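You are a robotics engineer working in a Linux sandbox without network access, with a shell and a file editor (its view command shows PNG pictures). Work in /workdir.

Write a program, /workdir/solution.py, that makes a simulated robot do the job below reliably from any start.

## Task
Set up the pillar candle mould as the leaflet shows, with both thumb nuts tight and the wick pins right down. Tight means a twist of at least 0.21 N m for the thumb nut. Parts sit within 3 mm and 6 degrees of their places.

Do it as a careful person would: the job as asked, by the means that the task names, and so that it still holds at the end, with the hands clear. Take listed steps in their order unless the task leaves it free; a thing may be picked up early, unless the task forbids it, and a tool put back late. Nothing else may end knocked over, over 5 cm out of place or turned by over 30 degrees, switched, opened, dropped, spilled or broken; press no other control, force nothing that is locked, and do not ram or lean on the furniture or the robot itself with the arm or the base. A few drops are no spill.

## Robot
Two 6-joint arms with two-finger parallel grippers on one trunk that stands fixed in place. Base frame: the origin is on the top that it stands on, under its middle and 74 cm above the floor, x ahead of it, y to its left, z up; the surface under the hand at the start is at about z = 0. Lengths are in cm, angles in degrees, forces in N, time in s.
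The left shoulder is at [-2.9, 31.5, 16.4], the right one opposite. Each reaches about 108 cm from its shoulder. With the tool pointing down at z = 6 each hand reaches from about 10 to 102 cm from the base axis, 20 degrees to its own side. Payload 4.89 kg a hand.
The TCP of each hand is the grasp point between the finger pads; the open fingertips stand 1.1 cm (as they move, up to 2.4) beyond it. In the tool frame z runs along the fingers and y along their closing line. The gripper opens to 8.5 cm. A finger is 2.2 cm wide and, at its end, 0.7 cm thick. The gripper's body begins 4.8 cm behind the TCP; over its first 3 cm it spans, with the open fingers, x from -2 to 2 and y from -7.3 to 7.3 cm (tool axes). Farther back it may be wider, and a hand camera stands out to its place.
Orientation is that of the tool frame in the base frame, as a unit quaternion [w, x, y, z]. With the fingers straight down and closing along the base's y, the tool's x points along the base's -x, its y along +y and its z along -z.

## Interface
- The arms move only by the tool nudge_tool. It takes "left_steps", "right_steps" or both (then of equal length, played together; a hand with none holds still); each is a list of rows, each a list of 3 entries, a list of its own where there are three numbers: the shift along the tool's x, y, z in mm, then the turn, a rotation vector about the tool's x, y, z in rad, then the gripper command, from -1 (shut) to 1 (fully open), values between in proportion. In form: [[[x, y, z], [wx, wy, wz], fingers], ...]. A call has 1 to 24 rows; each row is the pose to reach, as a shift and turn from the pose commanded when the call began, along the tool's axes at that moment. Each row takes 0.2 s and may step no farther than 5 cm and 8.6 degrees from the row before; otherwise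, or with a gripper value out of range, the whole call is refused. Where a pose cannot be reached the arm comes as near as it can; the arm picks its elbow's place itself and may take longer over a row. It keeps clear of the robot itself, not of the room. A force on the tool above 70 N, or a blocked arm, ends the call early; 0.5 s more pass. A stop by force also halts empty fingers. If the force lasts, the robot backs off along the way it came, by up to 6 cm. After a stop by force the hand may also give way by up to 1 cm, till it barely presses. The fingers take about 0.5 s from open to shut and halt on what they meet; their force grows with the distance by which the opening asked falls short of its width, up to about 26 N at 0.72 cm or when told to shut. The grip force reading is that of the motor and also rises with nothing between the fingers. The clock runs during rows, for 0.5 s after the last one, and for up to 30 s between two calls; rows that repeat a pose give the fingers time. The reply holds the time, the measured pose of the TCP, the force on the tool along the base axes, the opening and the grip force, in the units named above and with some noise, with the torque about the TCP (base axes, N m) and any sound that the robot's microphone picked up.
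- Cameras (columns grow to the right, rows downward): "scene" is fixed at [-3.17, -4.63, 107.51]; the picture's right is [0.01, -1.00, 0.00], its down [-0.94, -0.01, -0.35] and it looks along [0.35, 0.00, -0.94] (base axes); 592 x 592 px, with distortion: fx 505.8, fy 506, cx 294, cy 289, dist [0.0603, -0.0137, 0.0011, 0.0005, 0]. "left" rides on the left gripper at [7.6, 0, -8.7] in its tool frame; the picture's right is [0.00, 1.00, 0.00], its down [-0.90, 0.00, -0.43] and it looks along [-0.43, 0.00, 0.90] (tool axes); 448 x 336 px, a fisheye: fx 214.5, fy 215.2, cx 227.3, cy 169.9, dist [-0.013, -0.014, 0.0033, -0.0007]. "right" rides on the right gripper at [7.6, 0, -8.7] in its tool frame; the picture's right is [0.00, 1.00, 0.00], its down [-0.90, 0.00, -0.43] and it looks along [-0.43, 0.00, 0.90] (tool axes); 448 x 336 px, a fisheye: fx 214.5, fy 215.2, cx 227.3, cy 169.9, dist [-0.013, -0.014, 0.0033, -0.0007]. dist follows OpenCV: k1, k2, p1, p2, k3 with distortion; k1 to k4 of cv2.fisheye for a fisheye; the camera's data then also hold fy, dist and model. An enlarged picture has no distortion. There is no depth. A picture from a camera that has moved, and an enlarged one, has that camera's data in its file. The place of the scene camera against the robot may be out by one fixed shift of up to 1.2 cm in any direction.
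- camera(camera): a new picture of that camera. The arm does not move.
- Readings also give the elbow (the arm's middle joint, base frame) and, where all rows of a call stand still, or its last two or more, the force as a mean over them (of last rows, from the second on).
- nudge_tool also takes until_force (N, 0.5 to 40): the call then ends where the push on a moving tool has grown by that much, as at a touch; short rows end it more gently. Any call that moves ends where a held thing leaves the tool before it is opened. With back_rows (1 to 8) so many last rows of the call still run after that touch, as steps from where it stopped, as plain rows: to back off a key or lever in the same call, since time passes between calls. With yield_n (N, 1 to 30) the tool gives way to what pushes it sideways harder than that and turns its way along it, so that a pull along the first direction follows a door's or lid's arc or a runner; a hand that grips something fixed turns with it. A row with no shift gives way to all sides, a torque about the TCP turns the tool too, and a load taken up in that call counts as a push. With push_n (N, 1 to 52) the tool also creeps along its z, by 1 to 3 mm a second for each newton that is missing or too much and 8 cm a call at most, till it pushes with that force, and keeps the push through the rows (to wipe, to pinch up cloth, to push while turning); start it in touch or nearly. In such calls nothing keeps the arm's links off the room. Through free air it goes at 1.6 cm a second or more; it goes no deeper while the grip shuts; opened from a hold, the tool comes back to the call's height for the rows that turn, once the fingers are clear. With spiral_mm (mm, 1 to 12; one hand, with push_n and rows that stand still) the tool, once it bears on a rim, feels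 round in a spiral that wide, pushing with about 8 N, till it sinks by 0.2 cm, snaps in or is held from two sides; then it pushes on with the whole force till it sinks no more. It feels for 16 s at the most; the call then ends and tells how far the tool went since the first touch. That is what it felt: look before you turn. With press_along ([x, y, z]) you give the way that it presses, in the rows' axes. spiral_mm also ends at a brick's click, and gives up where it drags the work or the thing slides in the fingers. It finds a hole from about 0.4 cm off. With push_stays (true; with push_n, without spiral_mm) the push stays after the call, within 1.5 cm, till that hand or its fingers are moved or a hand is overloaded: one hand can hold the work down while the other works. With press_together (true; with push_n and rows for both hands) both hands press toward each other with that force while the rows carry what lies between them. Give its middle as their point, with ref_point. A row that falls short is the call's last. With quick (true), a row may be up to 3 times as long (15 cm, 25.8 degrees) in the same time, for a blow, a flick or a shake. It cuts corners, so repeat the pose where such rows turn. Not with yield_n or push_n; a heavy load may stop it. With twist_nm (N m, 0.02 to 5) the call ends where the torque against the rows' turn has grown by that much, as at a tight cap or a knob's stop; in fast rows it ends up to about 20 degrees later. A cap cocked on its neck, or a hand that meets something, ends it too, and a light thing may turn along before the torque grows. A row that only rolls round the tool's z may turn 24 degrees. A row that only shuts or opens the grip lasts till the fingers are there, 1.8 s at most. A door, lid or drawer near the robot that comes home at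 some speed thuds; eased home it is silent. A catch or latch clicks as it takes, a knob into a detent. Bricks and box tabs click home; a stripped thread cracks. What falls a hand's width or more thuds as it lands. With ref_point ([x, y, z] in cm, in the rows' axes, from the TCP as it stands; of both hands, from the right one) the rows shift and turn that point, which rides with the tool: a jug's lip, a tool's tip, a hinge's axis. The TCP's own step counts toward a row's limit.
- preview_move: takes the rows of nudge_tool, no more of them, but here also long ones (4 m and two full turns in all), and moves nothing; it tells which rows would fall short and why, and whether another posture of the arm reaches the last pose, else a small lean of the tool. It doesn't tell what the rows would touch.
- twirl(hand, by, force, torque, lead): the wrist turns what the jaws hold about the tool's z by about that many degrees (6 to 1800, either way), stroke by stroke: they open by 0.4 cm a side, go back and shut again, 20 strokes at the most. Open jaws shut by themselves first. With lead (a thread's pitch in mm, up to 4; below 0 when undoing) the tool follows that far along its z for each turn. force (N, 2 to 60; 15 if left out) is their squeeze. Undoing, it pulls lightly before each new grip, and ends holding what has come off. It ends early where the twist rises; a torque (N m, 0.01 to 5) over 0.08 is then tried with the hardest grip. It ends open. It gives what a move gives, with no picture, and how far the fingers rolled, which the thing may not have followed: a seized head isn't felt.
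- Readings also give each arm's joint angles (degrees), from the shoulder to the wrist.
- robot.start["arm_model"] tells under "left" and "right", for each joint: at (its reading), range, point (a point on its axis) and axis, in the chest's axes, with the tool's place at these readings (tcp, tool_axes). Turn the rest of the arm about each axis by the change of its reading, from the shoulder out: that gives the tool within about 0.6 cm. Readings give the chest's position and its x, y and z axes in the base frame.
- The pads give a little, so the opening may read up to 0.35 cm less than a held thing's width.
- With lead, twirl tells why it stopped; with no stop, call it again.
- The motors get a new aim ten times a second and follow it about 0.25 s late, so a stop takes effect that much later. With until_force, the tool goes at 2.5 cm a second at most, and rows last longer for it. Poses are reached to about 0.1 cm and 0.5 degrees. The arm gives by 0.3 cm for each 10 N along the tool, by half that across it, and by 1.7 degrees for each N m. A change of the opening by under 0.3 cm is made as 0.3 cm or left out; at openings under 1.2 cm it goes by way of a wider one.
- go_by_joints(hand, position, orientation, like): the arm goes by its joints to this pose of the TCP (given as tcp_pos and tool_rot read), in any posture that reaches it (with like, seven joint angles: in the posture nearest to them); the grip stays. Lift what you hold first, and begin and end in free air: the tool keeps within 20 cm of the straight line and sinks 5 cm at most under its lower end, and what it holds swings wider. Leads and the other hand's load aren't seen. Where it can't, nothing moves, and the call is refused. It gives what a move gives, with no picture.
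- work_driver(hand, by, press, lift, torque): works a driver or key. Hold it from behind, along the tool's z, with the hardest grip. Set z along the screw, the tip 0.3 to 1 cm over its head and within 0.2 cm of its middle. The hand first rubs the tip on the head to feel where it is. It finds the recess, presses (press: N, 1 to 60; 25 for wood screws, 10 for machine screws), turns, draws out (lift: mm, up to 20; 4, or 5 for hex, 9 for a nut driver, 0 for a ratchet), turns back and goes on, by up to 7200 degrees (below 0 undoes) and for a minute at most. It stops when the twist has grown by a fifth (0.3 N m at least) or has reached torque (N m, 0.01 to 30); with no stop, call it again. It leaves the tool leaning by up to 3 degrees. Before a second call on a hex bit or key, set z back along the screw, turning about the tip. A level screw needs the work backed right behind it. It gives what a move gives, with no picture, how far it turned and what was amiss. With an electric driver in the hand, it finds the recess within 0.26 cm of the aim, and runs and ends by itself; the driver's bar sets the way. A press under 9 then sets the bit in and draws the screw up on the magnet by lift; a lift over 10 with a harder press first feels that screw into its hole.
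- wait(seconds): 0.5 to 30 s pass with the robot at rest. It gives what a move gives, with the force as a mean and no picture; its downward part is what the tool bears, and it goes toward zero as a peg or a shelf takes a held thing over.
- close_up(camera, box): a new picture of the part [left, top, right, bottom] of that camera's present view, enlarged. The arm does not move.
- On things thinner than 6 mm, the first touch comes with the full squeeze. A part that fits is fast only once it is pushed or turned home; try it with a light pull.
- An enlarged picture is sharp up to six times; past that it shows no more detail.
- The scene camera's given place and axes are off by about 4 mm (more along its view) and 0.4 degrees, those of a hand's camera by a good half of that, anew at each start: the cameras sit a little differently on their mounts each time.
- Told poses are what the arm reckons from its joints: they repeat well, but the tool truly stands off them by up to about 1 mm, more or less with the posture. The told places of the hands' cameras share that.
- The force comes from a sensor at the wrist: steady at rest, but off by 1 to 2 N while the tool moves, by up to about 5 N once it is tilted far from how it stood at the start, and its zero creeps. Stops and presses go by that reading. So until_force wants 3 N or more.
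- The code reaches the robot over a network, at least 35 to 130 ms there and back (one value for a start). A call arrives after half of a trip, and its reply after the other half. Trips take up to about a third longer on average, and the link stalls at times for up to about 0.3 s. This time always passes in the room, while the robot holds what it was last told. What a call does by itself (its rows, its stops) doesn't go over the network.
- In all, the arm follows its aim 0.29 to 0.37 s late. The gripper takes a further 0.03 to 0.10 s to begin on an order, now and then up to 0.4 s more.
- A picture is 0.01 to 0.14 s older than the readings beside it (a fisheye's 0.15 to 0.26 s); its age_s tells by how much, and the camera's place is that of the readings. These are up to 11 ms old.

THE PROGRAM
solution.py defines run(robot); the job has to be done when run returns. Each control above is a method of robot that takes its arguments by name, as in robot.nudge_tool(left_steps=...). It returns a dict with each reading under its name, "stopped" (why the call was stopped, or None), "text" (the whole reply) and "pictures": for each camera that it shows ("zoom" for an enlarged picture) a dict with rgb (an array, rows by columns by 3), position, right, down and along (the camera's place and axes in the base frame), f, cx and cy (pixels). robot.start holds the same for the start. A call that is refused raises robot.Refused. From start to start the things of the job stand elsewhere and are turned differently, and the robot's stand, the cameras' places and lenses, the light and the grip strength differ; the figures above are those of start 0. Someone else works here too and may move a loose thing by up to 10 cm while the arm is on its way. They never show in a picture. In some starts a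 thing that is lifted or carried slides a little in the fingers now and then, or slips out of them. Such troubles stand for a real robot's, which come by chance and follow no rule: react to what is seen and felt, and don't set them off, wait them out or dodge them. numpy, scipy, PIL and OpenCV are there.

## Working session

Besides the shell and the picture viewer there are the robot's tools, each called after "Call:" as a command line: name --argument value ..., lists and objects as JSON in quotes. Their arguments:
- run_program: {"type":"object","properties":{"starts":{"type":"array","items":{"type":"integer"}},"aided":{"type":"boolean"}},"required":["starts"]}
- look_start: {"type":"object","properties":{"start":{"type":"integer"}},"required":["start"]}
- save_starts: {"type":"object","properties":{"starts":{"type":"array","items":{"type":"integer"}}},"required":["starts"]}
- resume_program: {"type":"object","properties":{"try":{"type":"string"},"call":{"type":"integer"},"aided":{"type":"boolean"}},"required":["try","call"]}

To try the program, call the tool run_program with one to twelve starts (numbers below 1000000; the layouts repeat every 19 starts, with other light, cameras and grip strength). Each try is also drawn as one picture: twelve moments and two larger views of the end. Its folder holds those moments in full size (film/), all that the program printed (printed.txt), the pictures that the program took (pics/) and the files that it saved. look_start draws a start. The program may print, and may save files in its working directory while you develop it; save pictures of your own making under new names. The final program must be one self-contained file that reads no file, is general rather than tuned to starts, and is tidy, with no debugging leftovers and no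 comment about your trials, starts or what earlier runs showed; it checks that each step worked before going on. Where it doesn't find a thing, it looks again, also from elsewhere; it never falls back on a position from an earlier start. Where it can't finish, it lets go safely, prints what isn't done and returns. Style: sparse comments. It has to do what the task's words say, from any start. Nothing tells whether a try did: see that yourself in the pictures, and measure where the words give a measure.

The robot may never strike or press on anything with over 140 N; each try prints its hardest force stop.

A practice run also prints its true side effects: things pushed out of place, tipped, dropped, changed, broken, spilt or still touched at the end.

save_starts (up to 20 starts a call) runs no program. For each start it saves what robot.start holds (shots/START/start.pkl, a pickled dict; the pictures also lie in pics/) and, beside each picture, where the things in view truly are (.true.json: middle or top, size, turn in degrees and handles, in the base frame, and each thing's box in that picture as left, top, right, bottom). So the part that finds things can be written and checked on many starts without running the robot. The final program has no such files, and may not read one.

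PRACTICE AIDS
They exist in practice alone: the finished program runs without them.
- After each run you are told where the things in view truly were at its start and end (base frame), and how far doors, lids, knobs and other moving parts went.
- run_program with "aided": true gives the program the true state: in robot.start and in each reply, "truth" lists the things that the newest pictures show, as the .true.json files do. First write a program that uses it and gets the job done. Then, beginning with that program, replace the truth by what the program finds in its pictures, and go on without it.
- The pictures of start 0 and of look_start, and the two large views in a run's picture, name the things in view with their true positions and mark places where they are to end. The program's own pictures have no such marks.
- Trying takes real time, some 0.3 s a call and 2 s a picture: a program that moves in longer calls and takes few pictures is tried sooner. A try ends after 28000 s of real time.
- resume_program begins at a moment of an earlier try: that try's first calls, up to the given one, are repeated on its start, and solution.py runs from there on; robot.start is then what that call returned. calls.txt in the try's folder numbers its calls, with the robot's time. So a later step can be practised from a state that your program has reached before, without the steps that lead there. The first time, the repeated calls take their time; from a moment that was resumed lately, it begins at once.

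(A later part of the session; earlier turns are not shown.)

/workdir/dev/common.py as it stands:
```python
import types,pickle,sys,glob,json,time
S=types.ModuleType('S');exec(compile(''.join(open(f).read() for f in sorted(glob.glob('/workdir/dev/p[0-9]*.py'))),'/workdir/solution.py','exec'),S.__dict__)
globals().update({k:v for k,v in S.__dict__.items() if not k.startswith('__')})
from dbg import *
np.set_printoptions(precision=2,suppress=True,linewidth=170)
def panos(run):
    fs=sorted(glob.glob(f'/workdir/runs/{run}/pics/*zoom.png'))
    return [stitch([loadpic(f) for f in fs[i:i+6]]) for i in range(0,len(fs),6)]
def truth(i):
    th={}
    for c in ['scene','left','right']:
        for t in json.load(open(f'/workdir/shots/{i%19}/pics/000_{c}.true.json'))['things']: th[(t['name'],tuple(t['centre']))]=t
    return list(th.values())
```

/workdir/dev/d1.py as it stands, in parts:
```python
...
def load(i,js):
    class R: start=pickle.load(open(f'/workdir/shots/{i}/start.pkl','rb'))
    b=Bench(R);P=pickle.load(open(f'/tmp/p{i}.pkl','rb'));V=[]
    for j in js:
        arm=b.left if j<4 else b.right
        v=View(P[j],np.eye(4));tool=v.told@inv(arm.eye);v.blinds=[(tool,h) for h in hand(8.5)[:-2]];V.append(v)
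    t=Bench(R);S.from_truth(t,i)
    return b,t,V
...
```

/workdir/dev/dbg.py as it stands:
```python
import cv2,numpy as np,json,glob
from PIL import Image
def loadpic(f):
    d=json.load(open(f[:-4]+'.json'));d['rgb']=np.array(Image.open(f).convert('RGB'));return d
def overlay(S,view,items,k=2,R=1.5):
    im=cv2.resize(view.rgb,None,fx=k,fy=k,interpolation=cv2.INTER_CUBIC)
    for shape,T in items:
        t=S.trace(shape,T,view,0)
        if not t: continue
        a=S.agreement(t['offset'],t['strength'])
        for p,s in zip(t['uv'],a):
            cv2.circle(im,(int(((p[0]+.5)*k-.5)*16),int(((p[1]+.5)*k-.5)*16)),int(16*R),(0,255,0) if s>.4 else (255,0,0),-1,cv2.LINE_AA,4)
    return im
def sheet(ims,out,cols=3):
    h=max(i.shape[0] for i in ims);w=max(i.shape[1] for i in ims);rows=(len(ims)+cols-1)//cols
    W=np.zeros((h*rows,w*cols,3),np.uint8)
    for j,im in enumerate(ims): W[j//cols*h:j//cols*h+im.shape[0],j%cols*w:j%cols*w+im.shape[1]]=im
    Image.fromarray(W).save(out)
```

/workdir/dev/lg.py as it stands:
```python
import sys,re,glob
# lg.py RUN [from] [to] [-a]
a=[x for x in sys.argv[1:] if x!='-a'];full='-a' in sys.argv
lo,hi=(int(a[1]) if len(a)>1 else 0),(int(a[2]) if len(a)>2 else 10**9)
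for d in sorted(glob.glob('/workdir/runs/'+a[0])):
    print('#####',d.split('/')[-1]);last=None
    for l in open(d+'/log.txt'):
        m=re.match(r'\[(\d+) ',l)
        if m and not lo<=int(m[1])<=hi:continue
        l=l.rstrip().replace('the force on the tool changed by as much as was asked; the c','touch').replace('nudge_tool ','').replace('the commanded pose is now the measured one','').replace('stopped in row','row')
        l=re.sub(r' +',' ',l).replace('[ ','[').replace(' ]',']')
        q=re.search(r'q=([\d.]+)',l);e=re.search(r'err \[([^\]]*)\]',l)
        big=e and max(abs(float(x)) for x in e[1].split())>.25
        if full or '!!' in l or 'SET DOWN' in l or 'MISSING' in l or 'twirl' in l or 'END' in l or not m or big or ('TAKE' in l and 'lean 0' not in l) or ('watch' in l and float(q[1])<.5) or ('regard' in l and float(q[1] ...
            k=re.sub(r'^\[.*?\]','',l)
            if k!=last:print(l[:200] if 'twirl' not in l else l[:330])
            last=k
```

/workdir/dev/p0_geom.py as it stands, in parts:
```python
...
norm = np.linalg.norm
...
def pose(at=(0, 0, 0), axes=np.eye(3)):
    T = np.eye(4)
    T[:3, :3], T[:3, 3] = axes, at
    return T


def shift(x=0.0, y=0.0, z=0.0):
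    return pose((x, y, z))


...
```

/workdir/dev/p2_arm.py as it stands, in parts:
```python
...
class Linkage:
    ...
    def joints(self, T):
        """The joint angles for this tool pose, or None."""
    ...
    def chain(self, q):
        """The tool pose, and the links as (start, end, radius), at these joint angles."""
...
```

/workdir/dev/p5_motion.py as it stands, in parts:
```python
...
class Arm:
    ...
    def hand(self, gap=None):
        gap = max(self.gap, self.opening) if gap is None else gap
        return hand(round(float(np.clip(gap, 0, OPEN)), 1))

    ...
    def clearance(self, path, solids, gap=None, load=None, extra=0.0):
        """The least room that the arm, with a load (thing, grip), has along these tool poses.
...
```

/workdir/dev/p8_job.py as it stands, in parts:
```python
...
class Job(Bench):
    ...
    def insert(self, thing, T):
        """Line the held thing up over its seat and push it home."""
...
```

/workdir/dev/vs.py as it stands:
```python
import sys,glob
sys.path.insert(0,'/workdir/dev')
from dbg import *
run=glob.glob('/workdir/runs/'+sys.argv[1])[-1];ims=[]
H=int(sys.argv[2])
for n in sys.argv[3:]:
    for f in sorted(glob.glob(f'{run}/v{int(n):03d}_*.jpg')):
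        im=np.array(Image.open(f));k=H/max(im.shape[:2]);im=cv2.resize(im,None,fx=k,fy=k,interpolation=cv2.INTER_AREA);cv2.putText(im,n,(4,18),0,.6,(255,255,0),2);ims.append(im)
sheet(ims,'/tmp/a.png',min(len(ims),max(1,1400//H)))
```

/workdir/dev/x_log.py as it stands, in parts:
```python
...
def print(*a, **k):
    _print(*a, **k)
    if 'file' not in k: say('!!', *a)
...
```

```bash
cd /workdir; cat > /tmp/q.py <<'E'
import sys; sys.path.insert(0,'/workdir/dev')
from common import *
import re,collections
from scipy.optimize import differential_evolution
out=pickle.load(open('/workdir/runs/017_start12/prev.pkl','rb'))
st=pickle.load(open('/workdir/shots/12/start.pkl','rb'))
class R: start=st
a=Arm(R,'left')
F=[];Yv=[];cs=[]
for T,c,n,r in out:
    if 'joint' in r['text']: continue
    bad='body' in r['text'];f=[];cc=[]
    for z in np.linspace(T[2,3],25,10):
        P=shift(z=z-T[2,3])@T;q=a.linkage.joints(P)
        if q is None: continue
        links=a.linkage.chain(q)[1];H=a.hand(5.7);cc.append(a.clearance([P],[],5.7))
        fr=np.array([P@pose(h.centre) for h in H]);hv=np.array([h.half for h in H]);d=[]
        for L in [links[0],links[1],links[2],links[4]]:
            own=np.linspace(L[0],L[1],12);local=(own-fr[:,None,:3,3])@fr[:,:3,:3]
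            D=norm(np.maximum(np.abs(local)-hv[:,None],0),axis=2).min(1)
            d+=[D[:8].min(),D[8],D[9],D[10],D[11:].min()]
        for L in links[:3]:
            for M in links[5:]:
                d.append(norm(np.linspace(L[0],L[1],12)[:,None]-np.linspace(M[0],M[1],6),axis=2).min())
        f.append(d)
    F.append(np.min(f,0));Yv.append(bad);cs.append(min(cc))
F=np.array(F);Yv=np.array(Yv);cs=np.array(cs)
for lo in np.arange(-2,1.6,.25):
    s=(cs>=lo)&(cs<lo+.25);print(lo,s.sum(),Yv[s].sum(),end=' | ')
thr=F[~Yv].min(0);print();print(thr[:20].reshape(4,5));print(thr[20:].reshape(3,3));print('explained',((F<thr-1e-6).any(1)&Yv).sum(),Yv.sum());print(((F<thr-1e-6)&Yv[:,None]).sum(0))
E
python3 /tmp/q.py
```

```text
-2.0 8 8 | -1.75 6 6 | -1.5 11 11 | -1.25 16 16 | -1.0 20 19 | -0.75 40 38 | -0.5 40 34 | -0.25 39 33 | 0.0 35 19 | 0.25 32 13 | 0.5 40 10 | 0.75 35 4 | 1.0 31 2 | 1.25 22 2 | 1.5 1 0 | 
[[ 9.14  9.24 12.42 12.44  9.  ]
 [ 7.5   7.08  8.6   8.63  7.06]
 [ 7.77  8.27  8.69  8.64  7.65]
 [12.73  8.53  9.   10.79  5.29]]
[[15.29 19.02 20.67]
 [15.22 13.51 16.2 ]
 [14.2  12.16 16.24]]
explained 171 219
[25 15  6 15  2 92 53 18 29 12 76 90 16 26 19  0  0  0  1  0 23  1 16 23  1 12 23  8 12]
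```

```bash
cd /workdir; python3 dev/lg.py '016_start66' | cut -c1-170 | head -70
```

```text
##### 016_start66
[54 54s] identify leaflet (57.16,-3.52,0.23) y-2 t0.0 q=0.74 err [0.26 0.18 0.18] tt0
[77 74s] identify round tube (18.85,37.69,1.30) y5 t0.0 q=0.66 err [-0.15 0.39 -0.15] tt0
[91 110s] TAKE left round tube (19.04,37.41,1.50) y-27 t0.0 lean 30
[115 137s] SET DOWN round tube
[127 156s] TAKE left round seal (18.03,32.19,1.58) y-70 t0.0 lean 20
[208 230s] #21 watch mould base (24.63,0.00,0.12) y37 t0.1 q=0.45 mv [0.05 0.08] err [0.02 -0. 0.06] tt0
[217 234s] #23 watch mould base (24.62,-0.00,0.13) y37 t0.0 q=0.47 mv [0.01 0.06] err [0.02 -0. 0.07] tt0
[251 274s] #28 regard square seal (19.31,-4.01,3.80) y37 t0.2 q=0.62 gap 3.71 dg [-0.01 0.04 0.07 0.02 0.18 0.24] err [0.01 -0. 0.28] tt0
[260 277s] #30 regard square seal (19.39,-3.97,2.18) y37 t1.1 q=0.61 gap 3.71 dg [0.01 -0.01 0.08 0.1 -1.19 0.04] err [0.08 0.02 0.26] tt0
[269 281s] #32 regard square seal (19.38,-3.99,2.09) y37 t0.5 q=0.66 gap 3.71 dg [-0.03 -0.01 0.03 0.07 0.34 0.03] err [0.08 0.01 0.27] tt1
[543 546s] TAKE right thumb nut (21.27,-30.23,1.35) y88 t0.0 lean 20
[568 572s] !! sound ['heard: thud']
[568 572s] !! FORCED DROP thumb nut (19.15,-21.63,16.94) y82 t1.9
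[569 573s] !! placing the thumb nut: the thumb nut is not in the hand
[606 600s] TAKE right thumb nut (20.38,-25.60,1.50) y54 t0.0 lean 10
[666 660s] #84 watch thumb nut (33.66,-27.61,1.36) y-44 t0.0 q=0.03 mv [0.2 0.96] err [5.56 -1.01 -0.04] tt0
[666 660s] !! placing the thumb nut: the thumb nut isn't where it was
[727 715s] !! sound ['heard: thud']
[727 715s] !! FORCED DROP thumb nut (33.70,6.01,17.08) y38 t0.5
[728 716s] !! placing the thumb nut: the thumb nut is not in the hand
[765 742s] identify thumb nut MISSING
[798 763s] TAKE right thumb nut (19.75,-10.39,1.45) y106 t89.9 lean 70
[812 781s] !! placing the thumb nut: no room round the thumb nut
[819 807s] !! DRAG left thumb nut True [35.02 -5.58 1.3]
[854 844s] TAKE right thumb nut (21.58,-9.85,1.34) y-73 t86.5 lean 55
[867 850s] !! placing the thumb nut: no room round the thumb nut
[869 854s] TAKE right thumb nut (21.54,-9.86,1.31) y106 t90.0 lean 70
[873 863s] !! placing the thumb nut: no room round the thumb nut
[875 866s] TAKE right thumb nut (21.56,-9.78,1.33) y106 t89.6 lean 70
[878 868s] !! placing the thumb nut: no room round the thumb nut
[880 871s] TAKE right thumb nut (21.56,-9.77,1.34) y-74 t89.6 lean 70
[884 880s] !! placing the thumb nut: no room round the thumb nut
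[886 882s] TAKE right thumb nut (21.53,-9.89,1.15) y107 t89.5 lean 90
[900 904s] SET DOWN thumb nut
[1024 1020s] !! sound ['heard: thud']
[1024 1020s] !! FORCED DROP wick pin (29.97,3.94,11.51) y47 t0.6
[1025 1021s] !! setting the round tube's wick pin: the wick pin is not in the hand
[1031 1028s] #123 watch wick pin (29.79,3.96,1.91) y37 t0.6 q=0.67 mv [0.74 0.6] err [-0.07 -0.06 0.41] tt0
[1047 1045s] #126 watch wick pin (29.82,3.94,1.91) y47 t0.8 q=0.68 mv [0.38 0.65] err [-0.02 -0.12 0.41] tt0
[1085 1079s] #135 watch clamp bar (24.59,-0.02,10.46) y37 t0.1 q=0.68 mv [0.13 0.23] err [-0.01 -0.02 0.26] tt0
[1113 1103s] #145 watch wick pin (24.49,-0.02,2.00) y47 t0.7 q=0.68 mv [0.66 0.69] err [-0.04 -0.07 0.5] tt0
[1129 1119s] #148 watch wick pin (24.53,-0.01,1.96) y47 t0.8 q=0.64 mv [0.43 0.81] err [-0.02 -0.07 0.46] tt0
[1154 1146s] !! sound ['heard: thud']
[1154 1146s] !! FORCED DROP wick pin (20.64,-6.36,16.20) y43 t0.3
[1155 1148s] !! setting the square tube's wick pin: the wick pin is not in the hand
[1195 1182s] #153 watch wick pin (21.63,-8.14,1.41) y128 t13.0 q=0.67 mv [0.21 0.3] err [0.07 0.07 0.37] tt14
[1208 1187s] #154 watch wick pin (21.62,-8.11,1.39) y128 t12.9 q=0.66 mv [0.03 0.09] err [0.06 0.08 0.35] tt14
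[1258 1233s] #171 watch wick pin (19.23,-4.04,1.93) y47 t0.7 q=0.69 mv [0.7 0.67] err [-0.02 -0.08 0.43] tt0
[1272 1248s] #174 watch wick pin (19.21,-4.01,1.93) y47 t0.6 q=0.68 mv [0.41 0.79] err [-0.02 -0.07 0.43] tt0
[1273 1252s] !! The mould is set up.
[1273 1252s] END real 1762 cpu 170
```

```bash
cd /workdir; python3 dev/lg.py '016_start72' | cut -c1-170 | head -120
```

```text
##### 016_start72
[75 74s] identify hexagonal seal (37.66,16.25,1.97) y28 t0.0 q=0.69 err [0.06 -0.15 0.55] tt0
[104 124s] #5 regard round seal (39.96,-10.02,3.62) y-24 t1.0 q=0.62 gap 4.03 dg [-0.05 -0.07 -0.27 0.06 0.56 -0.] err [0.08 -0.12 0.3] tt0
[113 128s] #7 regard round seal (39.94,-10.04,2.24) y-24 t0.4 q=0.67 gap 4.03 dg [0.02 -0. 0.04 0.12 0.05 0.] err [0.04 -0.14 0.32] tt1
[130 144s] #10 watch hexagonal seal (37.66,16.30,1.78) y-33 t0.0 q=0.84 mv [0.2 0.14] err [0.06 -0.1 0.36] tt0
[143 150s] #11 watch hexagonal seal (37.65,16.29,1.73) y-32 t0.0 q=0.81 mv [0.33 0.05] err [0.05 -0.11 0.31] tt0
[147 155s] #12 watch hexagonal seal (37.64,16.29,1.75) y-32 t0.0 q=0.70 mv [0.35 0.02] err [0.04 -0.11 0.33] tt0
[153 165s] #13 regard hexagonal seal (37.09,-4.29,3.76) y-64 t0.2 q=0.69 gap 3.53 dg [0.14 -0.01 -0.13 0.52 0.02 -0.01] err [0.09 -0.2 0.34] tt1
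[162 168s] #15 regard hexagonal seal (37.05,-4.13,2.18) y-64 t0.4 q=0.75 gap 3.53 dg [-0.01 -0.01 -0.02 0.02 0.22 -0.01] err [0.05 -0.13 0.26] tt1
[175 179s] #17 watch hexagonal seal (37.08,-4.13,1.55) y-64 t0.1 q=0.84 mv [0.07 0.08] err [0.08 -0.12 0.33] tt0
[198 198s] SET DOWN square tube
[201 199s] #21 regard square tube (42.31,28.37,3.15) y-1 t0.2 q=0.67 gap 4.39 dg [-0.07 -0.06 0.04 -0.05 0.06 0.29] err [0.11 -0.12 0.3] tt0
[214 217s] #24 watch square seal (45.86,35.99,1.77) y-14 t0.0 q=0.88 mv [0.39 0.47] err [0.05 -0.11 0.35] tt0
[227 222s] #25 watch square seal (45.83,36.00,1.75) y-14 t0.0 q=0.82 mv [0.35 0.04] err [0.03 -0.1 0.33] tt0
[231 228s] #26 watch square seal (45.86,35.97,1.73) y-13 t0.0 q=0.78 mv [0.34 0.03] err [0.06 -0.13 0.31] tt0
[238 240s] #27 regard square seal (34.10,1.79,3.97) y-65 t1.2 q=0.71 gap 3.76 dg [0.01 -0.06 0.03 -1. 0.06 -0.4] err [0.01 -0.09 0.35] tt1
[247 244s] #29 regard square seal (34.18,1.84,2.28) y-64 t0.7 q=0.73 gap 3.76 dg [-0. 0.05 0.02 0.52 0.1 0.31] err [0.07 -0.06 0.36] tt1
[260 254s] #31 watch square seal (34.23,1.83,1.53) y-64 t0.2 q=0.74 mv [0.06 0.26] err [0.03 -0.07 0.31] tt0
[260 254s] TAKE left round tube (11.63,28.86,2.54) y18 t90.0 lean 45
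[284 276s] SET DOWN round tube
[373 364s] !! sound ['heard: thud']
[373 364s] !! FORCED DROP hexagonal tube (40.01,5.34,8.60) y-43 t0.5
[374 366s] !! placing the hexagonal tube: the hexagonal tube is not in the hand
[440 420s] #53 regard hexagonal tube (37.03,-4.14,5.37) y-64 t0.1 q=0.72 gap 4.59 dg [-0.05 -0.06 0.09 -0.13 -0.02 -0.15] err [0.03 -0.14 0.32] tt0
[496 468s] #63 regard square tube (34.20,1.74,3.64) y-64 t0.5 q=0.69 gap 4.39 dg [-0.01 -0.02 -0.02 -0.04 -0.21 0.01] err [0.09 -0.13 0.29] tt1
[558 520s] identify clamp bar (34.60,-24.04,2.86) y-0 t3.7 q=0.82 err [-0.01 0.03 0.26] tt0
[562 557s] #67 watch clamp bar (34.53,-24.09,2.87) y-0 t3.4 q=0.80 mv [0.08 0.39] err [-0.07 -0.01 0.27] tt0
[576 563s] #68 watch clamp bar (34.51,-24.07,2.89) y-0 t3.1 q=0.80 mv [0.03 0.21] err [-0.09 0.01 0.29] tt0
[581 569s] #69 watch clamp bar (34.50,-24.09,2.90) y-0 t2.8 q=0.82 mv [0.02 0.35] err [-0.1 -0.01 0.29] tt0
[587 583s] !! FORCED DROP clamp bar (36.86,-4.93,18.40) y110 t0.2
[588 585s] !! placing the clamp bar: the clamp bar is not in the hand
[625 612s] identify clamp bar (36.69,-6.40,10.50) y101 t0.0 q=0.77 err [-0.01 0.1 0.3] tt0
[629 625s] #71 watch clamp bar (36.68,-6.40,10.46) y101 t0.0 q=0.80 mv [0.04 0.06] err [-0.02 0.1 0.26] tt0
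[643 630s] #72 watch clamp bar (36.68,-6.38,10.47) y101 t0.0 q=0.80 mv [0.02 0.01] err [-0.02 0.12 0.27] tt0
[648 636s] #73 watch clamp bar (36.67,-6.40,10.46) y101 t0.0 q=0.81 mv [0.03 0.01] err [-0.03 0.1 0.26] tt0
[655 644s] #74 regard clamp bar (36.98,-4.01,14.58) y115 t0.6 q=0.87 gap 2.01 dg [-0.02 0.02 -0.03 -0.16 -0. -0.15] err [-0.12 0.09 0.28] tt1
[663 647s] #76 regard clamp bar (36.91,-3.92,12.97) y116 t0.1 q=0.83 gap 2.01 dg [0.04 -0.01 0.01 -0.05 -0.03 0.11] err [-0.09 0.08 0.27] tt0
[675 659s] #78 watch clamp bar (36.98,-3.89,10.49) y116 t0.0 q=0.81 mv [0.12 0.12] err [-0.02 0.11 0.29] tt0
[692 674s] #80 watch thumb nut (27.49,-32.08,1.70) y-45 t0.0 q=0.78 mv [0.3 0.12] err [-0.01 0.02 0.3] tt0
[696 680s] #81 watch thumb nut (27.47,-32.11,1.67) y-45 t0.0 q=0.88 mv [0.28 0.08] err [-0.03 -0.01 0.27] tt0
[702 695s] !! sound ['heard: thud']
[702 695s] !! FORCED DROP thumb nut (31.35,1.54,17.10) y42 t0.6
[703 696s] !! placing the thumb nut: the thumb nut is not in the hand
[740 722s] identify thumb nut (31.09,-0.60,1.93) y4 t0.0 q=0.73 err [-0.01 0.1 0.33] tt0
[741 731s] !! DRAG left thumb nut False None
[746 751s] !! DRAG right thumb nut True [20.75 -4.36 2.73]
[781 779s] identify thumb nut (29.56,-5.20,1.64) y118 t88.5 q=0.57 err [-0.53 -0.23 0.26] tt90
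[781 779s] TAKE right thumb nut (29.56,-5.20,1.64) y28 t88.5 lean 120
[784 796s] #84 watch thumb nut (29.51,-5.23,1.50) y125 t90.9 q=0.77 mv [0.15 7.46] err [-0.58 -0.26 0.09] tt90
[794 797s] !! placing the thumb nut: no room round the thumb nut
[796 800s] TAKE right thumb nut (29.51,-5.23,1.50) y-153 t90.9 lean 120
[799 803s] #85 watch thumb nut (29.51,-5.20,1.49) y125 t90.9 q=0.78 mv [0.03 6.82] err [-0.58 -0.24 0.08] tt90
[809 804s] !! placing the thumb nut: no room round the thumb nut
[811 808s] TAKE right thumb nut (29.51,-5.20,1.49) y-153 t90.9 lean 120
[814 811s] #86 watch thumb nut (29.54,-5.21,1.50) y126 t91.0 q=0.77 mv [0.03 6.52] err [-0.55 -0.24 0.08] tt90
[824 812s] !! placing the thumb nut: no room round the thumb nut
[826 816s] TAKE right thumb nut (29.54,-5.21,1.50) y-153 t91.0 lean 120
[829 819s] #87 watch thumb nut (29.52,-5.22,1.52) y125 t91.0 q=0.75 mv [0.03 6.7] err [-0.57 -0.25 0.1] tt90
[829 819s] !! placing the thumb nut: no room round the thumb nut
[831 821s] TAKE right thumb nut (29.52,-5.22,1.52) y-153 t91.0 lean 120
[834 824s] #88 watch thumb nut (29.53,-5.21,1.49) y126 t91.0 q=0.77 mv [0.03 6.9] err [-0.56 -0.24 0.08] tt90
[834 824s] !! placing the thumb nut: no room round the thumb nut
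[836 826s] TAKE right thumb nut (29.53,-5.21,1.49) y27 t91.0 lean 120
[840 835s] #89 watch thumb nut (29.43,-5.27,1.29) y-94 t89.3 q=0.72 mv [0.23 1.98] err [-0.66 -0.3 -0.1] tt90
[843 838s] #90 watch thumb nut (29.34,-5.33,1.52) y-34 t91.6 q=0.69 mv [0.26 2.86] err [-0.75 -0.36 0.1] tt90
[847 844s] #91 watch thumb nut (29.36,-5.32,1.53) y-62 t90.0 q=0.73 mv [0.02 2.38] err [-0.73 -0.35 0.13] tt90
[850 848s] SET DOWN thumb nut
[852 848s] #92 regard thumb nut (29.35,-5.35,2.99) y-41 t90.3 q=0.76 gap 2.77 dg [-0.02 0.01 -0.01 0.83 -0.34 -0.26] err [-0.74 -0.27 0.08] tt90
[856 857s] !! placing the thumb nut: no free place for the thumb nut
[893 886s] identify thumb nut (31.45,-4.15,1.68) y-62 t91.9 q=0.64 err [0.04 0.07 0.26] tt90
[893 886s] TAKE right thumb nut (31.45,-4.15,1.68) y28 t91.9 lean 45
[896 900s] !! placing the thumb nut: no room round the thumb nut
[898 903s] TAKE right thumb nut (31.19,-4.27,1.37) y-152 t90.0 lean 70
[909 920s] #97 watch thumb nut (31.26,-4.28,1.66) y-51 t89.4 q=0.84 mv [0.08 0.24] err [-0.15 -0.06 0.27] tt90
[912 924s] SET DOWN thumb nut
[924 951s] identify thumb nut MISSING
[980 986s] identify thumb nut (36.49,41.98,-0.01) y-8 t0.0 q=0.68 err [0.19 0.38 -0.01] tt0
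[981 993s] TAKE left thumb nut (36.49,41.98,-0.01) y-8 t0.0 lean 10
[984 998s] #103 watch thumb nut (36.37,41.52,0.29) y-4 t0.0 q=0.75 mv [0.56 4.41] err [0.07 -0.08 0.29] tt0
[987 1000s] #104 watch thumb nut (36.41,41.51,0.01) y-4 t0.0 q=0.01 mv [0.04 0.11] err [-4.49 -4.39 0.01] tt0
[987 1000s] !! placing the thumb nut: the thumb nut isn't where it was
[1026 1031s] #106 watch thumb nut (40.91,45.73,0.26) y-93 t0.0 q=0.79 mv [0.28 0.31] err [0.01 -0.17 0.26] tt0
[1029 1034s] #107 watch thumb nut (40.90,45.77,0.26) y-93 t0.0 q=0.85 mv [0.26 0.06] err [0. -0.13 0.26] tt0
[1033 1039s] #108 watch thumb nut (40.88,45.75,0.30) y-93 t0.0 q=0.80 mv [0.3 0.04] err [-0.02 -0.15 0.3] tt0
[1047 1056s] #111 regard thumb nut (32.00,6.36,12.98) y-35 t0.1 q=0.74 gap 2.67 dg [-0.04 0.01 0.02 -0.22 0.03 -0.25] err [0.1 -0.14 0.28] tt0
[1058 1067s] #113 watch thumb nut (32.03,6.34,11.88) y-35 t0.2 q=0.69 mv [0.06 0.24] err [0.03 -0.06 0.28] tt0
[1075 1079s] #115 watch thumb nut (37.48,-32.12,1.67) y-45 t0.0 q=0.78 mv [0.27 0.16] err [-0.02 0.08 0.27] tt0
[1079 1085s] #116 watch thumb nut (37.46,-32.12,1.69) y-45 t0.0 q=0.84 mv [0.29 0.18] err [-0.04 0.08 0.29] tt0
[1083 1091s] !! placing the thumb nut: the thumb nut is not in the hand
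[1120 1116s] identify thumb nut (37.31,-32.43,1.67) y14 t0.0 q=0.73 err [0.01 -0.03 0.27] tt0
[1136 1131s] #119 watch thumb nut (37.25,-32.40,1.66) y-46 t0.1 q=0.79 mv [0.26 0.12] err [-0.05 -0. 0.26] tt0
[1140 1137s] #120 watch thumb nut (37.24,-32.42,1.67) y-46 t0.0 q=0.83 mv [0.27 0.15] err [-0.06 -0.02 0.27] tt0
[1146 1147s] #121 regard thumb nut (42.11,-14.61,14.48) y25 t1.1 q=0.81 gap 2.67 dg [0.04 0.01 -0.16 0.02 -1. -0.18] err [-0. 0.08 0.28] tt1
[1151 1150s] #123 regard thumb nut (42.01,-14.44,13.06) y25 t0.4 q=0.80 gap 2.67 dg [-0.01 -0.04 0. -0.1 -0.03 -0.02] err [0.01 0.07 0.26] tt1
[1160 1161s] #125 watch thumb nut (41.99,-14.40,11.86) y26 t0.5 q=0.64 mv [0.03 0.47] err [-0.02 0.1 0.26] tt0
[1163 1165s] #126 watch wick pin (30.31,-39.53,1.86) y-31 t0.1 q=0.64 mv [0.32 0.13] err [-0.1 0.07 0.26] tt1
[1176 1170s] #127 watch wick pin (30.31,-39.53,1.89) y-31 t0.1 q=0.64 mv [0.34 0.14] err [-0.11 0.07 0.29] tt1
[1185 1186s] !! sound ['heard: thud, thud']
[1185 1186s] !! FORCED DROP wick pin (36.54,-20.26,16.27) y6 t0.3
[1186 1187s] !! setting the round tube's wick pin: the wick pin is not in the hand
[1228 1241s] !! DRAG left wick pin True [32.47 -12.91 0.74]
[1255 1274s] !! DRAG right wick pin True [32.35 -11.67 0.75]
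[1294 1322s] !! DRAG left wick pin True [32.73 -12.86 0.58]
[1321 1355s] !! DRAG right wick pin True [32.31 -10.37 0.75]
[1360 1402s] !! DRAG left wick pin True [32.35 -10.37 0.69]
[1394 1423s] identify wick pin (30.05,-1.67,0.51) y15 t86.5 q=0.67 err [0.08 -0.17 0.36] tt87
[1394 1423s] TAKE left wick pin (30.05,-1.67,0.51) y5 t86.5 lean 90
[1397 1430s] #135 watch wick pin (29.85,-1.68,0.57) y10 t87.9 q=0.68 mv [0.21 1.66] err [-0.04 -0.16 0.28] tt87
[1407 1431s] !! setting the round tube's wick pin: no room round the wick pin
[1414 1454s] !! DRAG right wick pin True [32.44 -10.91 0.78]
[1453 1501s] !! DRAG left wick pin True [32.77 -11.92 0.65]
[1487 1522s] identify wick pin (30.51,-2.48,0.44) y15 t86.4 q=0.68 err [0.03 -0.18 0.29] tt87
[1488 1533s] TAKE right wick pin (30.51,-2.48,0.44) y-5 t86.4 lean 45
[1501 1540s] !! setting the round tube's wick pin: no room round the wick pin
[1508 1570s] !! DRAG left wick pin True [20.84 -8.91 0.27]
[1530 1580s] identify wick pin (28.94,-2.48,0.76) y15 t88.3 q=0.66 err [-0.06 -0.17 0.42] tt87
[1531 1593s] TAKE right wick pin (28.94,-2.48,0.76) y-74 t88.3 lean 45
[1563 1628s] #144 watch mould base (36.71,-4.03,0.23) y-64 t0.0 q=0.74 mv [0.32 0.1] err [-0.29 -0.04 0.17] tt0
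[1565 1628s] #145 watch clamp bar (36.73,-4.03,10.41) y116 t0.2 q=0.63 mv [0.03 0.14] err [-0.27 -0.03 0.21] tt0
[1569 1632s] #146 regard wick pin (38.99,-10.28,11.59) y25 t2.5 q=0.85 gap 1.35 dg [-0.57 0.02 0.02 0.06 2.15 0.05] err [-0.38 -0.08 0.18] tt1
```

```bash
cd /workdir; python3 dev/lg.py '016_start72' 1186 1600 -a | grep -v "identified\|calibr" | sed 's/the force on the tool changed by as much as was asked; the/touch/' | cut -c1-150 | head -64; python3 dev/lg.py '016_start72' 740 760 -a | cut -c1-150;  python3 dev/lg.py '016_start72' 912 925 -a | cut -c1-150
```

```text
##### 016_start72
[1186 1187s] !! setting the round tube's wick pin: the wick pin is not in the hand
[1223 1211s] identify wick pin (29.76,0.41,0.55) y12 t88.1 q=0.64 err [0.08 0.03 0.24] tt87
[1226 1237s] {'until_force': 4} -> row 13 (left hand): touch | [31.79, -9.73, 3.73] [-0.5, 0.3, 0.6] 0.0
[1227 1240s] {'push_n': 5} -> | [33.44, -17.54, 2.42] [-0.5, 0.6, 0.2] 0.0
[1228 1241s] !! DRAG left wick pin True [32.47 -12.91 0.74]
[1250 1251s] identify wick pin (29.89,-0.35,0.35) y12 t85.9 q=0.69 err [0.08 -0.11 0.25] tt87
[1253 1271s] {'until_force': 4} -> row 14 (right hand): touch | [32.12, -10.37, 3.72] [1.0, -0.9, 0.7] 0.0
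[1254 1273s] {'push_n': 5} -> | [33.38, -16.25, 3.01] [1.1, -0.5, 0.1] 0.0
[1255 1274s] !! DRAG right wick pin True [32.35 -11.67 0.75]
[1289 1296s] identify wick pin (29.72,-0.65,0.12) y14 t85.3 q=0.66 err [-0.05 0.03 0.08] tt87
[1292 1318s] {'until_force': 4} -> row 14 (left hand): touch | [32.17, -10.61, 3.72] [-0.7, 0.4, 0.2] 0.0
[1293 1321s] {'push_n': 5} -> | [33.9, -17.43, 2.66] [-0.4, 0.3, -0.4] 0.0
[1294 1322s] !! DRAG left wick pin True [32.73 -12.86 0.58]
[1316 1332s] identify wick pin (30.19,-1.02,0.35) y13 t85.9 q=0.68 err [0.03 -0.17 0.25] tt87
[1319 1352s] {'until_force': 4} -> row 15 (right hand): touch | [32.47, -11.07, 3.71] [1.3, 0.0, 0.9] 0.0
[1320 1354s] {'push_n': 5} -> | [33.34, -14.92, 3.39] [1.4, -1.0, -0.3] 0.0
[1321 1355s] !! DRAG right wick pin True [32.31 -10.37 0.75]
[1355 1377s] identify wick pin (30.30,-1.00,0.31) y12 t86.1 q=0.65 err [-0.01 0.04 0.19] tt87
[1358 1398s] {'until_force': 4} -> row 14 (left hand): touch | [32.53, -11.07, 3.75] [-0.5, 1.1, 1.1] 0.0
[1359 1400s] {'push_n': 5} -> | [33.34, -14.94, 3.56] [-0.4, -0.1, 0.1] 0.0
[1360 1402s] !! DRAG left wick pin True [32.35 -10.37 0.69]
[1394 1423s] identify wick pin (30.05,-1.67,0.51) y15 t86.5 q=0.67 err [0.08 -0.17 0.36] tt87
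[1394 1423s] TAKE left wick pin (30.05,-1.67,0.51) y5 t86.5 lean 90
[1397 1430s] #135 watch wick pin (29.85,-1.68,0.57) y10 t87.9 q=0.68 mv [0.21 1.66] err [-0.04 -0.16 0.28] tt87
[1407 1431s] !! setting the round tube's wick pin: no room round the wick pin
[1412 1452s] {'until_force': 4} -> row 14 (right hand): touch | [32.66, -11.59, 3.71] [1.0, -1.4, 0.9] 0.0
[1413 1453s] {'push_n': 5} -> row 3 (right hand): the force on the tool passed its limit at 70 N (the reading | [32.89, -12.29, 3.72] [1.0, -0.6, 0.7]
[1414 1454s] !! DRAG right wick pin True [32.44 -10.91 0.78]
[1448 1476s] identify wick pin (29.99,-1.70,0.26) y15 t86.0 q=0.65 err [-0.05 0.01 0.15] tt87
[1451 1497s] {'until_force': 4} -> row 13 (left hand): touch | [32.63, -11.63, 3.73] [0.2, 0.6, 1.3] 0.0
[1452 1500s] {'push_n': 5} -> | [33.99, -16.48, 3.4] [-0.3, 0.0, 0.7] 0.0
[1453 1501s] !! DRAG left wick pin True [32.77 -11.92 0.65]
[1487 1522s] identify wick pin (30.51,-2.48,0.44) y15 t86.4 q=0.68 err [0.03 -0.18 0.29] tt87
[1488 1533s] TAKE right wick pin (30.51,-2.48,0.44) y-5 t86.4 lean 45
[1491 1539s] #138 watch wick pin (30.31,-2.49,-0.08) y-4 t86.5 q=0.69 mv [0.55 0.7] err [-0.11 -0.18 -0.23] tt87
[1501 1540s] !! setting the round tube's wick pin: no room round the wick pin
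[1506 1564s] {'until_force': 4} -> row 12 (left hand): touch | [33.07, -12.43, 3.72] [-0.3, 0.7, 0.9] 0.0
[1507 1568s] {'push_n': 5} -> | [22.29, -13.52, 2.4] [3.0, 0.6, 4.7] 0.0
[1508 1570s] !! DRAG left wick pin True [20.84 -8.91 0.27]
[1530 1580s] identify wick pin (28.94,-2.48,0.76) y15 t88.3 q=0.66 err [-0.06 -0.17 0.42] tt87
[1531 1593s] TAKE right wick pin (28.94,-2.48,0.76) y-74 t88.3 lean 45
[1534 1599s] #140 watch wick pin (28.99,-2.46,0.12) y-75 t87.2 q=0.80 mv [0.64 1.37] err [-0.09 -0.17 -0.1] tt87
[1547 1605s] #141 watch wick pin (28.99,-2.45,0.15) y-75 t86.8 q=0.80 mv [0.03 0.43] err [-0.08 -0.15 -0.03] tt87
[1552 1610s] #142 watch wick pin (28.98,-2.47,0.19) y-75 t87.0 q=0.79 mv [0.05 0.25] err [-0.1 -0.18 -0.01] tt87
[1558 1627s] INSERT wick pin (39.85,-9.91,2.77) y26 t0.0
[1561 1628s] #143 regard wick pin (39.92,-9.82,13.11) y26 t0.8 q=0.81 gap 1.35 dg [-0.01 0.02 -0.11 0.09 1.07 0.09] err [-0. 0.1 0.21] tt0
[1563 1628s] #144 watch mould base (36.71,-4.03,0.23) y-64 t0.0 q=0.74 mv [0.32 0.1] err [-0.29 -0.04 0.17] tt0
[1565 1628s] #145 watch clamp bar (36.73,-4.03,10.41) y116 t0.2 q=0.63 mv [0.03 0.14] err [-0.27 -0.03 0.21] tt0
[1569 1632s] #146 regard wick pin (38.99,-10.28,11.59) y25 t2.5 q=0.85 gap 1.35 dg [-0.57 0.02 0.02 0.06 2.15 0.05] err [-0.38 -0.08 0.18] tt1
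[1571 1632s] #147 watch mould base (36.72,-4.05,0.21) y-64 t0.1 q=0.81 mv [0.1 0.06] err [-0.28 -0.06 0.15] tt0
[1573 1632s] #148 watch clamp bar (36.72,-4.05,10.41) y115 t0.1 q=0.59 mv [0.02 0.14] err [-0.28 -0.05 0.21] tt0
[1577 1635s] #149 regard wick pin (39.67,-9.92,11.50) y26 t0.5 q=0.76 gap 1.35 dg [0.09 0. -0.01 0.1 -0.12 0.11] err [-0.24 -0.07 0.19] tt4
[1580 1635s] #150 watch mould base (36.72,-4.04,0.21) y-64 t0.1 q=0.80 mv [0.09 0.14] err [-0.27 -0.05 0.15] tt0
[1582 1635s] #151 watch clamp bar (36.73,-4.05,10.40) y116 t0.2 q=0.61 mv [0.01 0.1] err [-0.27 -0.05 0.2] tt0
[1584 1638s] {'until_force': 4} -> row 5 (right hand): touch | [37.75, -10.91, 22.12] [1.6, -2.9, -0.2] 1.35
[1584 1638s] !! setting the round tube's wick pin: the wick pin didn't go in
[1584 1638s] == drawing back real 2153 cpu 283
[1584 1638s] SET DOWN wick pin
[1587 1640s] #152 regard wick pin (39.87,-9.83,11.19) y25 t1.3 q=0.85 gap 1.35 dg [0.35 0.03 0.04 -0.2 -1.28 -0.21] err [-0.05 0.11 0.19] tt3
[1592 1651s] #153 regard wick pin (23.12,-5.16,1.65) y-52 t87.0 q=0.74 gap 1.35 dg [0.12 -0.04 0.01 0.39 -0.27 0.41] err [-0.01 -0.21 -0.16] tt85
[1594 1655s] {'until_force': 4} -> row 6 (right hand): touch | [28.73, -14.5, 2.68] [1.7, -0.8, 0.5] 1.35
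[1598 1659s] #154 watch wick pin (23.30,-5.16,0.10) y-60 t85.4 q=0.76 mv [0.13 1.59] err [0.09 -0.2 0.04] tt87
[1599 1663s] !! Not done: setting the round tube's wick pin, setting the hexagonal tube's wick pin, setting the square tube's wick pin.
##### 016_start72
[740 722s] identify thumb nut (31.09,-0.60,1.93) y4 t0.0 q=0.73 err [-0.01 0.1 0.33] tt0
[740 722s] #82 identified cpu 1 []
[741 731s] !! DRAG left thumb nut False None
[744 746s] {'until_force': 4} -> row 14 (right hand): the force on the tool changed by as much as was asked; the | [29.97, -1.09, 5.65] [0.7, -0.9, 1.
[745 750s] {'push_n': 5} -> | [19.63, -4.85, 3.72] [0.5, -1.0, 0.1] 0.0
[746 751s] !! DRAG right thumb nut True [20.75 -4.36 2.73]
##### 016_start72
[912 924s] SET DOWN thumb nut
[914 925s] #98 regard thumb nut (31.33,-4.23,3.12) y-45 t89.3 q=0.84 gap 2.71 dg [-0.06 0.03 -0.09 0.08 -0.32 1.1] err [-0.18 -0. 0.23] tt90
[919 944s] #99 regard thumb nut (36.03,41.85,1.71) y-61 t27.4 q=0.83 gap 2.71 dg [-0.32 -0.04 0.04 -0.39 2.74 -1.36] err [-0.05 -0.13 0.22] tt28
[921 947s] {'until_force': 4} -> row 6 (right hand): the force on the tool changed by as much as was asked; the | [36.41, 41.38, 3.35] [1.2, 1.3, 1.9]
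[924 951s] identify thumb nut MISSING
[924 951s] #100 identified cpu 0 []
```

```bash
cd /workdir; python3 dev/vs.py 016_start72 460 143 146 149 152 145 151
```

```text
(no output)
```

View /tmp/a.png

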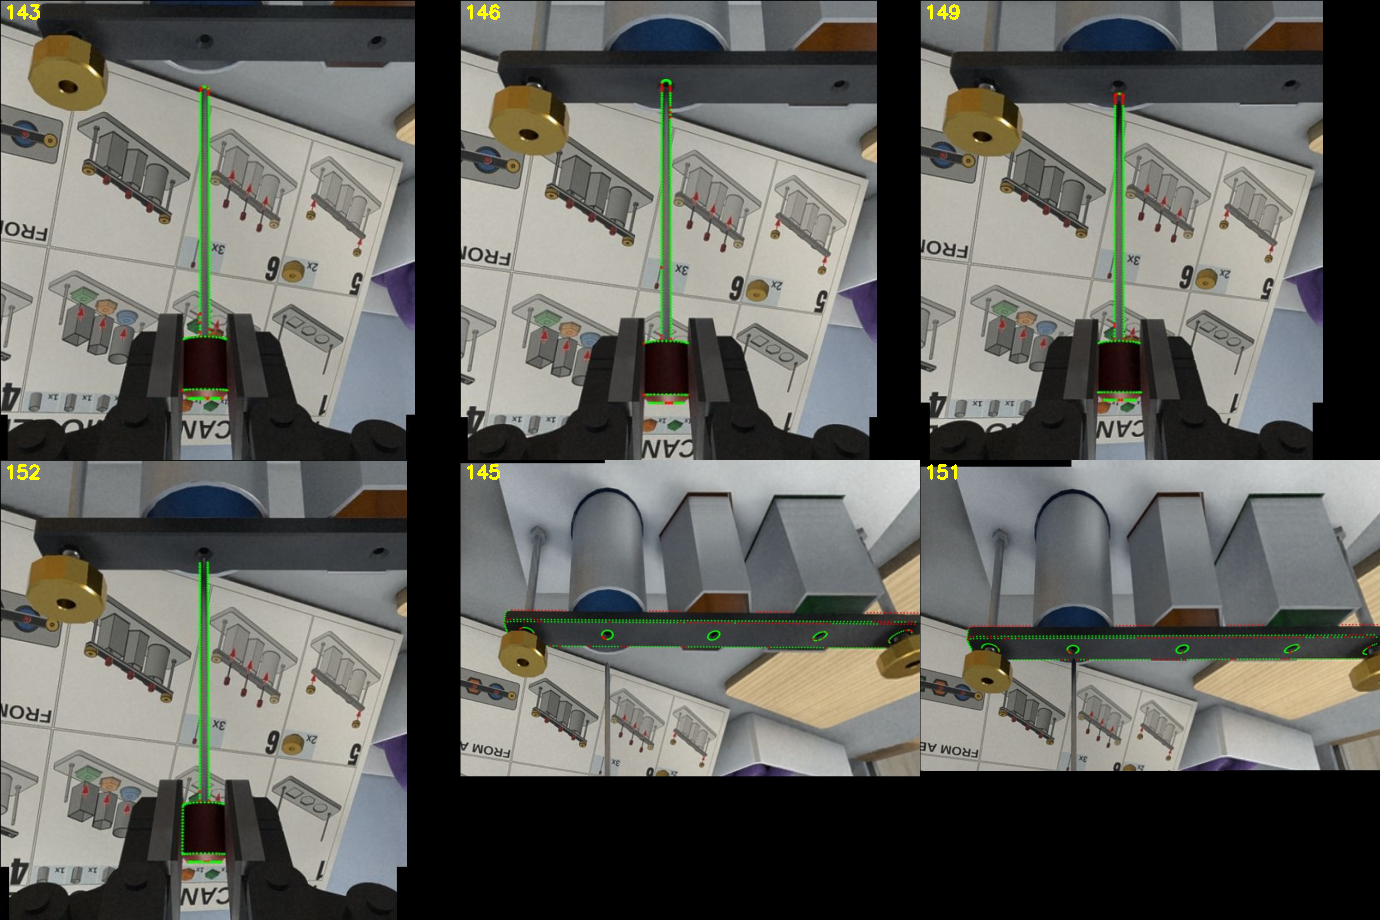

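```bash
cd /workdir; python3 dev/lg.py '016_start65' 186 240 -a | cut -c1-150;  python3 dev/vs.py 016_start65 460 22 25 30 34; cp /tmp/a.png /tmp/b.png; python3 dev/lg.py '016_start69' 460 530 -a | cut -c1-150; python3 dev/vs.py 016_start69 460 42 44 49 53; python3 -c "
from PIL import Image
a,b=Image.open('/tmp/b.png'),Image.open('/tmp/a.png');W=Image.new('RGB',(1400,700))
a=a.crop((0,0,1380,460));W.paste(a.resize((1050,350)),(0,0));W.paste(Image.open('/tmp/b.png').crop((0,460,460,920)).resize((350,350)),(1050,0))
W.paste(b.crop((0,0,1380,460)).resize((1050,350)),(0,350));W.paste(b.crop((0,460,460,920)).resize((350,350)),(1050,350));W.save('/tmp/a.png')"
```

```text
##### 016_start65
[187 188s] #20 watch mould base (26.18,-7.37,-0.06) y-15 t0.0 q=0.78 mv [0.19 0.08] err [0.08 0.03 -0.12] tt0
[188 191s] !! FORCED DROP hexagonal seal (26.19,-7.36,1.90) y-14 t0.1
[189 193s] {} -> row 2 (left hand): the held thing left the tool; the commanded pose is now the | [26.46, -7.84, 5.55] [-1.4, -1.0, 1.8] 0.0
[189 193s] !! placing the hexagonal seal: the hexagonal seal is not in the hand
[214 206s] identify hexagonal seal (26.38,-6.97,3.18) y45 t180.0 q=0.74 err [0.18 0.43 0.2] tt0
[214 206s] #21 identified cpu 7 []
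[214 206s] TAKE left hexagonal seal (26.38,-6.97,3.18) y-135 t180.0 lean 120
[218 223s] #22 watch hexagonal seal (26.49,-7.12,3.02) y-134 t179.9 q=0.79 mv [0.23 0.22] err [0.29 0.28 0.04] tt0
[231 228s] #23 watch hexagonal seal (26.67,-6.89,3.26) y-135 t180.0 q=0.46 mv [0.31 0.17] err [0.47 0.51 0.28] tt0
[235 233s] #24 watch hexagonal seal (26.41,-7.24,2.77) y-135 t180.0 q=0.68 mv [0.59 0.1] err [0.21 0.16 -0.21] tt0
[238 236s] SET DOWN hexagonal seal
[240 238s] #25 regard hexagonal seal (26.21,-7.52,3.77) y-134 t179.7 q=0.86 gap 3.67 dg [0.27 -0.03 0.48 0.29 -0.19 -0.69] err [0.12 0.08 -0.41] tt1
##### 016_start69
[465 446s] identify square seal (37.80,19.69,3.33) y54 t180.0 q=0.77 err [-0. -0.01 0.15] tt180
[465 446s] #41 identified cpu 3 []
[465 446s] TAKE left square seal (37.80,19.69,3.33) y144 t180.0 lean 135
[468 455s] #42 watch square seal (37.80,19.65,3.10) y144 t180.0 q=0.88 mv [0.07 0.3] err [0. -0.05 -0.08] tt180
[481 461s] #43 watch square seal (37.84,19.61,3.35) y144 t180.0 q=0.93 mv [0.2 0.02] err [0.04 -0.09 0.17] tt180
[485 466s] #44 watch square seal (37.82,19.64,3.23) y144 t180.0 q=0.93 mv [0.08 0.02] err [0.02 -0.06 0.05] tt180
[488 471s] SET DOWN square seal
[490 472s] #45 regard square seal (37.91,19.70,4.79) y144 t179.9 q=0.83 gap 4.2 dg [-0.02 0.09 -0.09 -0.18 0.27 -0.05] err [0.11 0. 0.21] tt180
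[494 483s] #46 regard square seal (44.06,11.93,3.30) y-90 t179.6 q=0.80 gap 4.2 dg [0.08 -0.06 -0.02 0.13 0.1 -0.1] err [-0.04 -0.08 0.22] tt180
[496 486s] {'until_force': 4} -> row 5 (left hand): touch | [44.02, 13.05, 3.06] [-0.8, 0.5, 0.2] 4.2
[500 490s] #47 watch square seal (44.08,11.94,1.75) y-90 t180.0 q=0.91 mv [0.1 0.26] err [-0.02 -0.16 -0.03] tt180
[500 490s] TAKE left square seal (44.08,11.94,1.75) y-90 t180.0 lean 120
[503 494s] #48 watch square seal (44.12,12.10,2.00) y-90 t179.9 q=0.79 mv [0.29 0.08] err [0.02 0. 0.22] tt180
[516 499s] #49 watch square seal (44.10,12.10,1.96) y-90 t180.0 q=0.91 mv [0.2 0.02] err [-0. -0. 0.18] tt180
[520 505s] #50 watch square seal (44.12,11.95,1.71) y-90 t180.0 q=0.87 mv [0.16 0.02] err [0.02 -0.15 -0.07] tt180
[523 509s] SET DOWN square seal
[525 510s] #51 regard square seal (44.18,11.82,3.08) y-89 t177.7 q=0.88 gap 4.2 dg [0.19 -0.07 0.17 -0.04 2.53 -0.11] err [0.08 -0.21 -0.2] tt180
[528 518s] #52 regard square seal (30.15,-14.01,3.76) y-120 t179.0 q=0.88 gap 4.2 dg [-0.08 -0.08 -0.04 0.25 -0.48 -0.12] err [0.06 -0.22 -0.12] tt179
[530 521s] {'until_force': 4} -> row 3 (left hand): touch | [30.66, -12.74, 4.05] [-0.8, 0.5, -0.1] 4.23
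```

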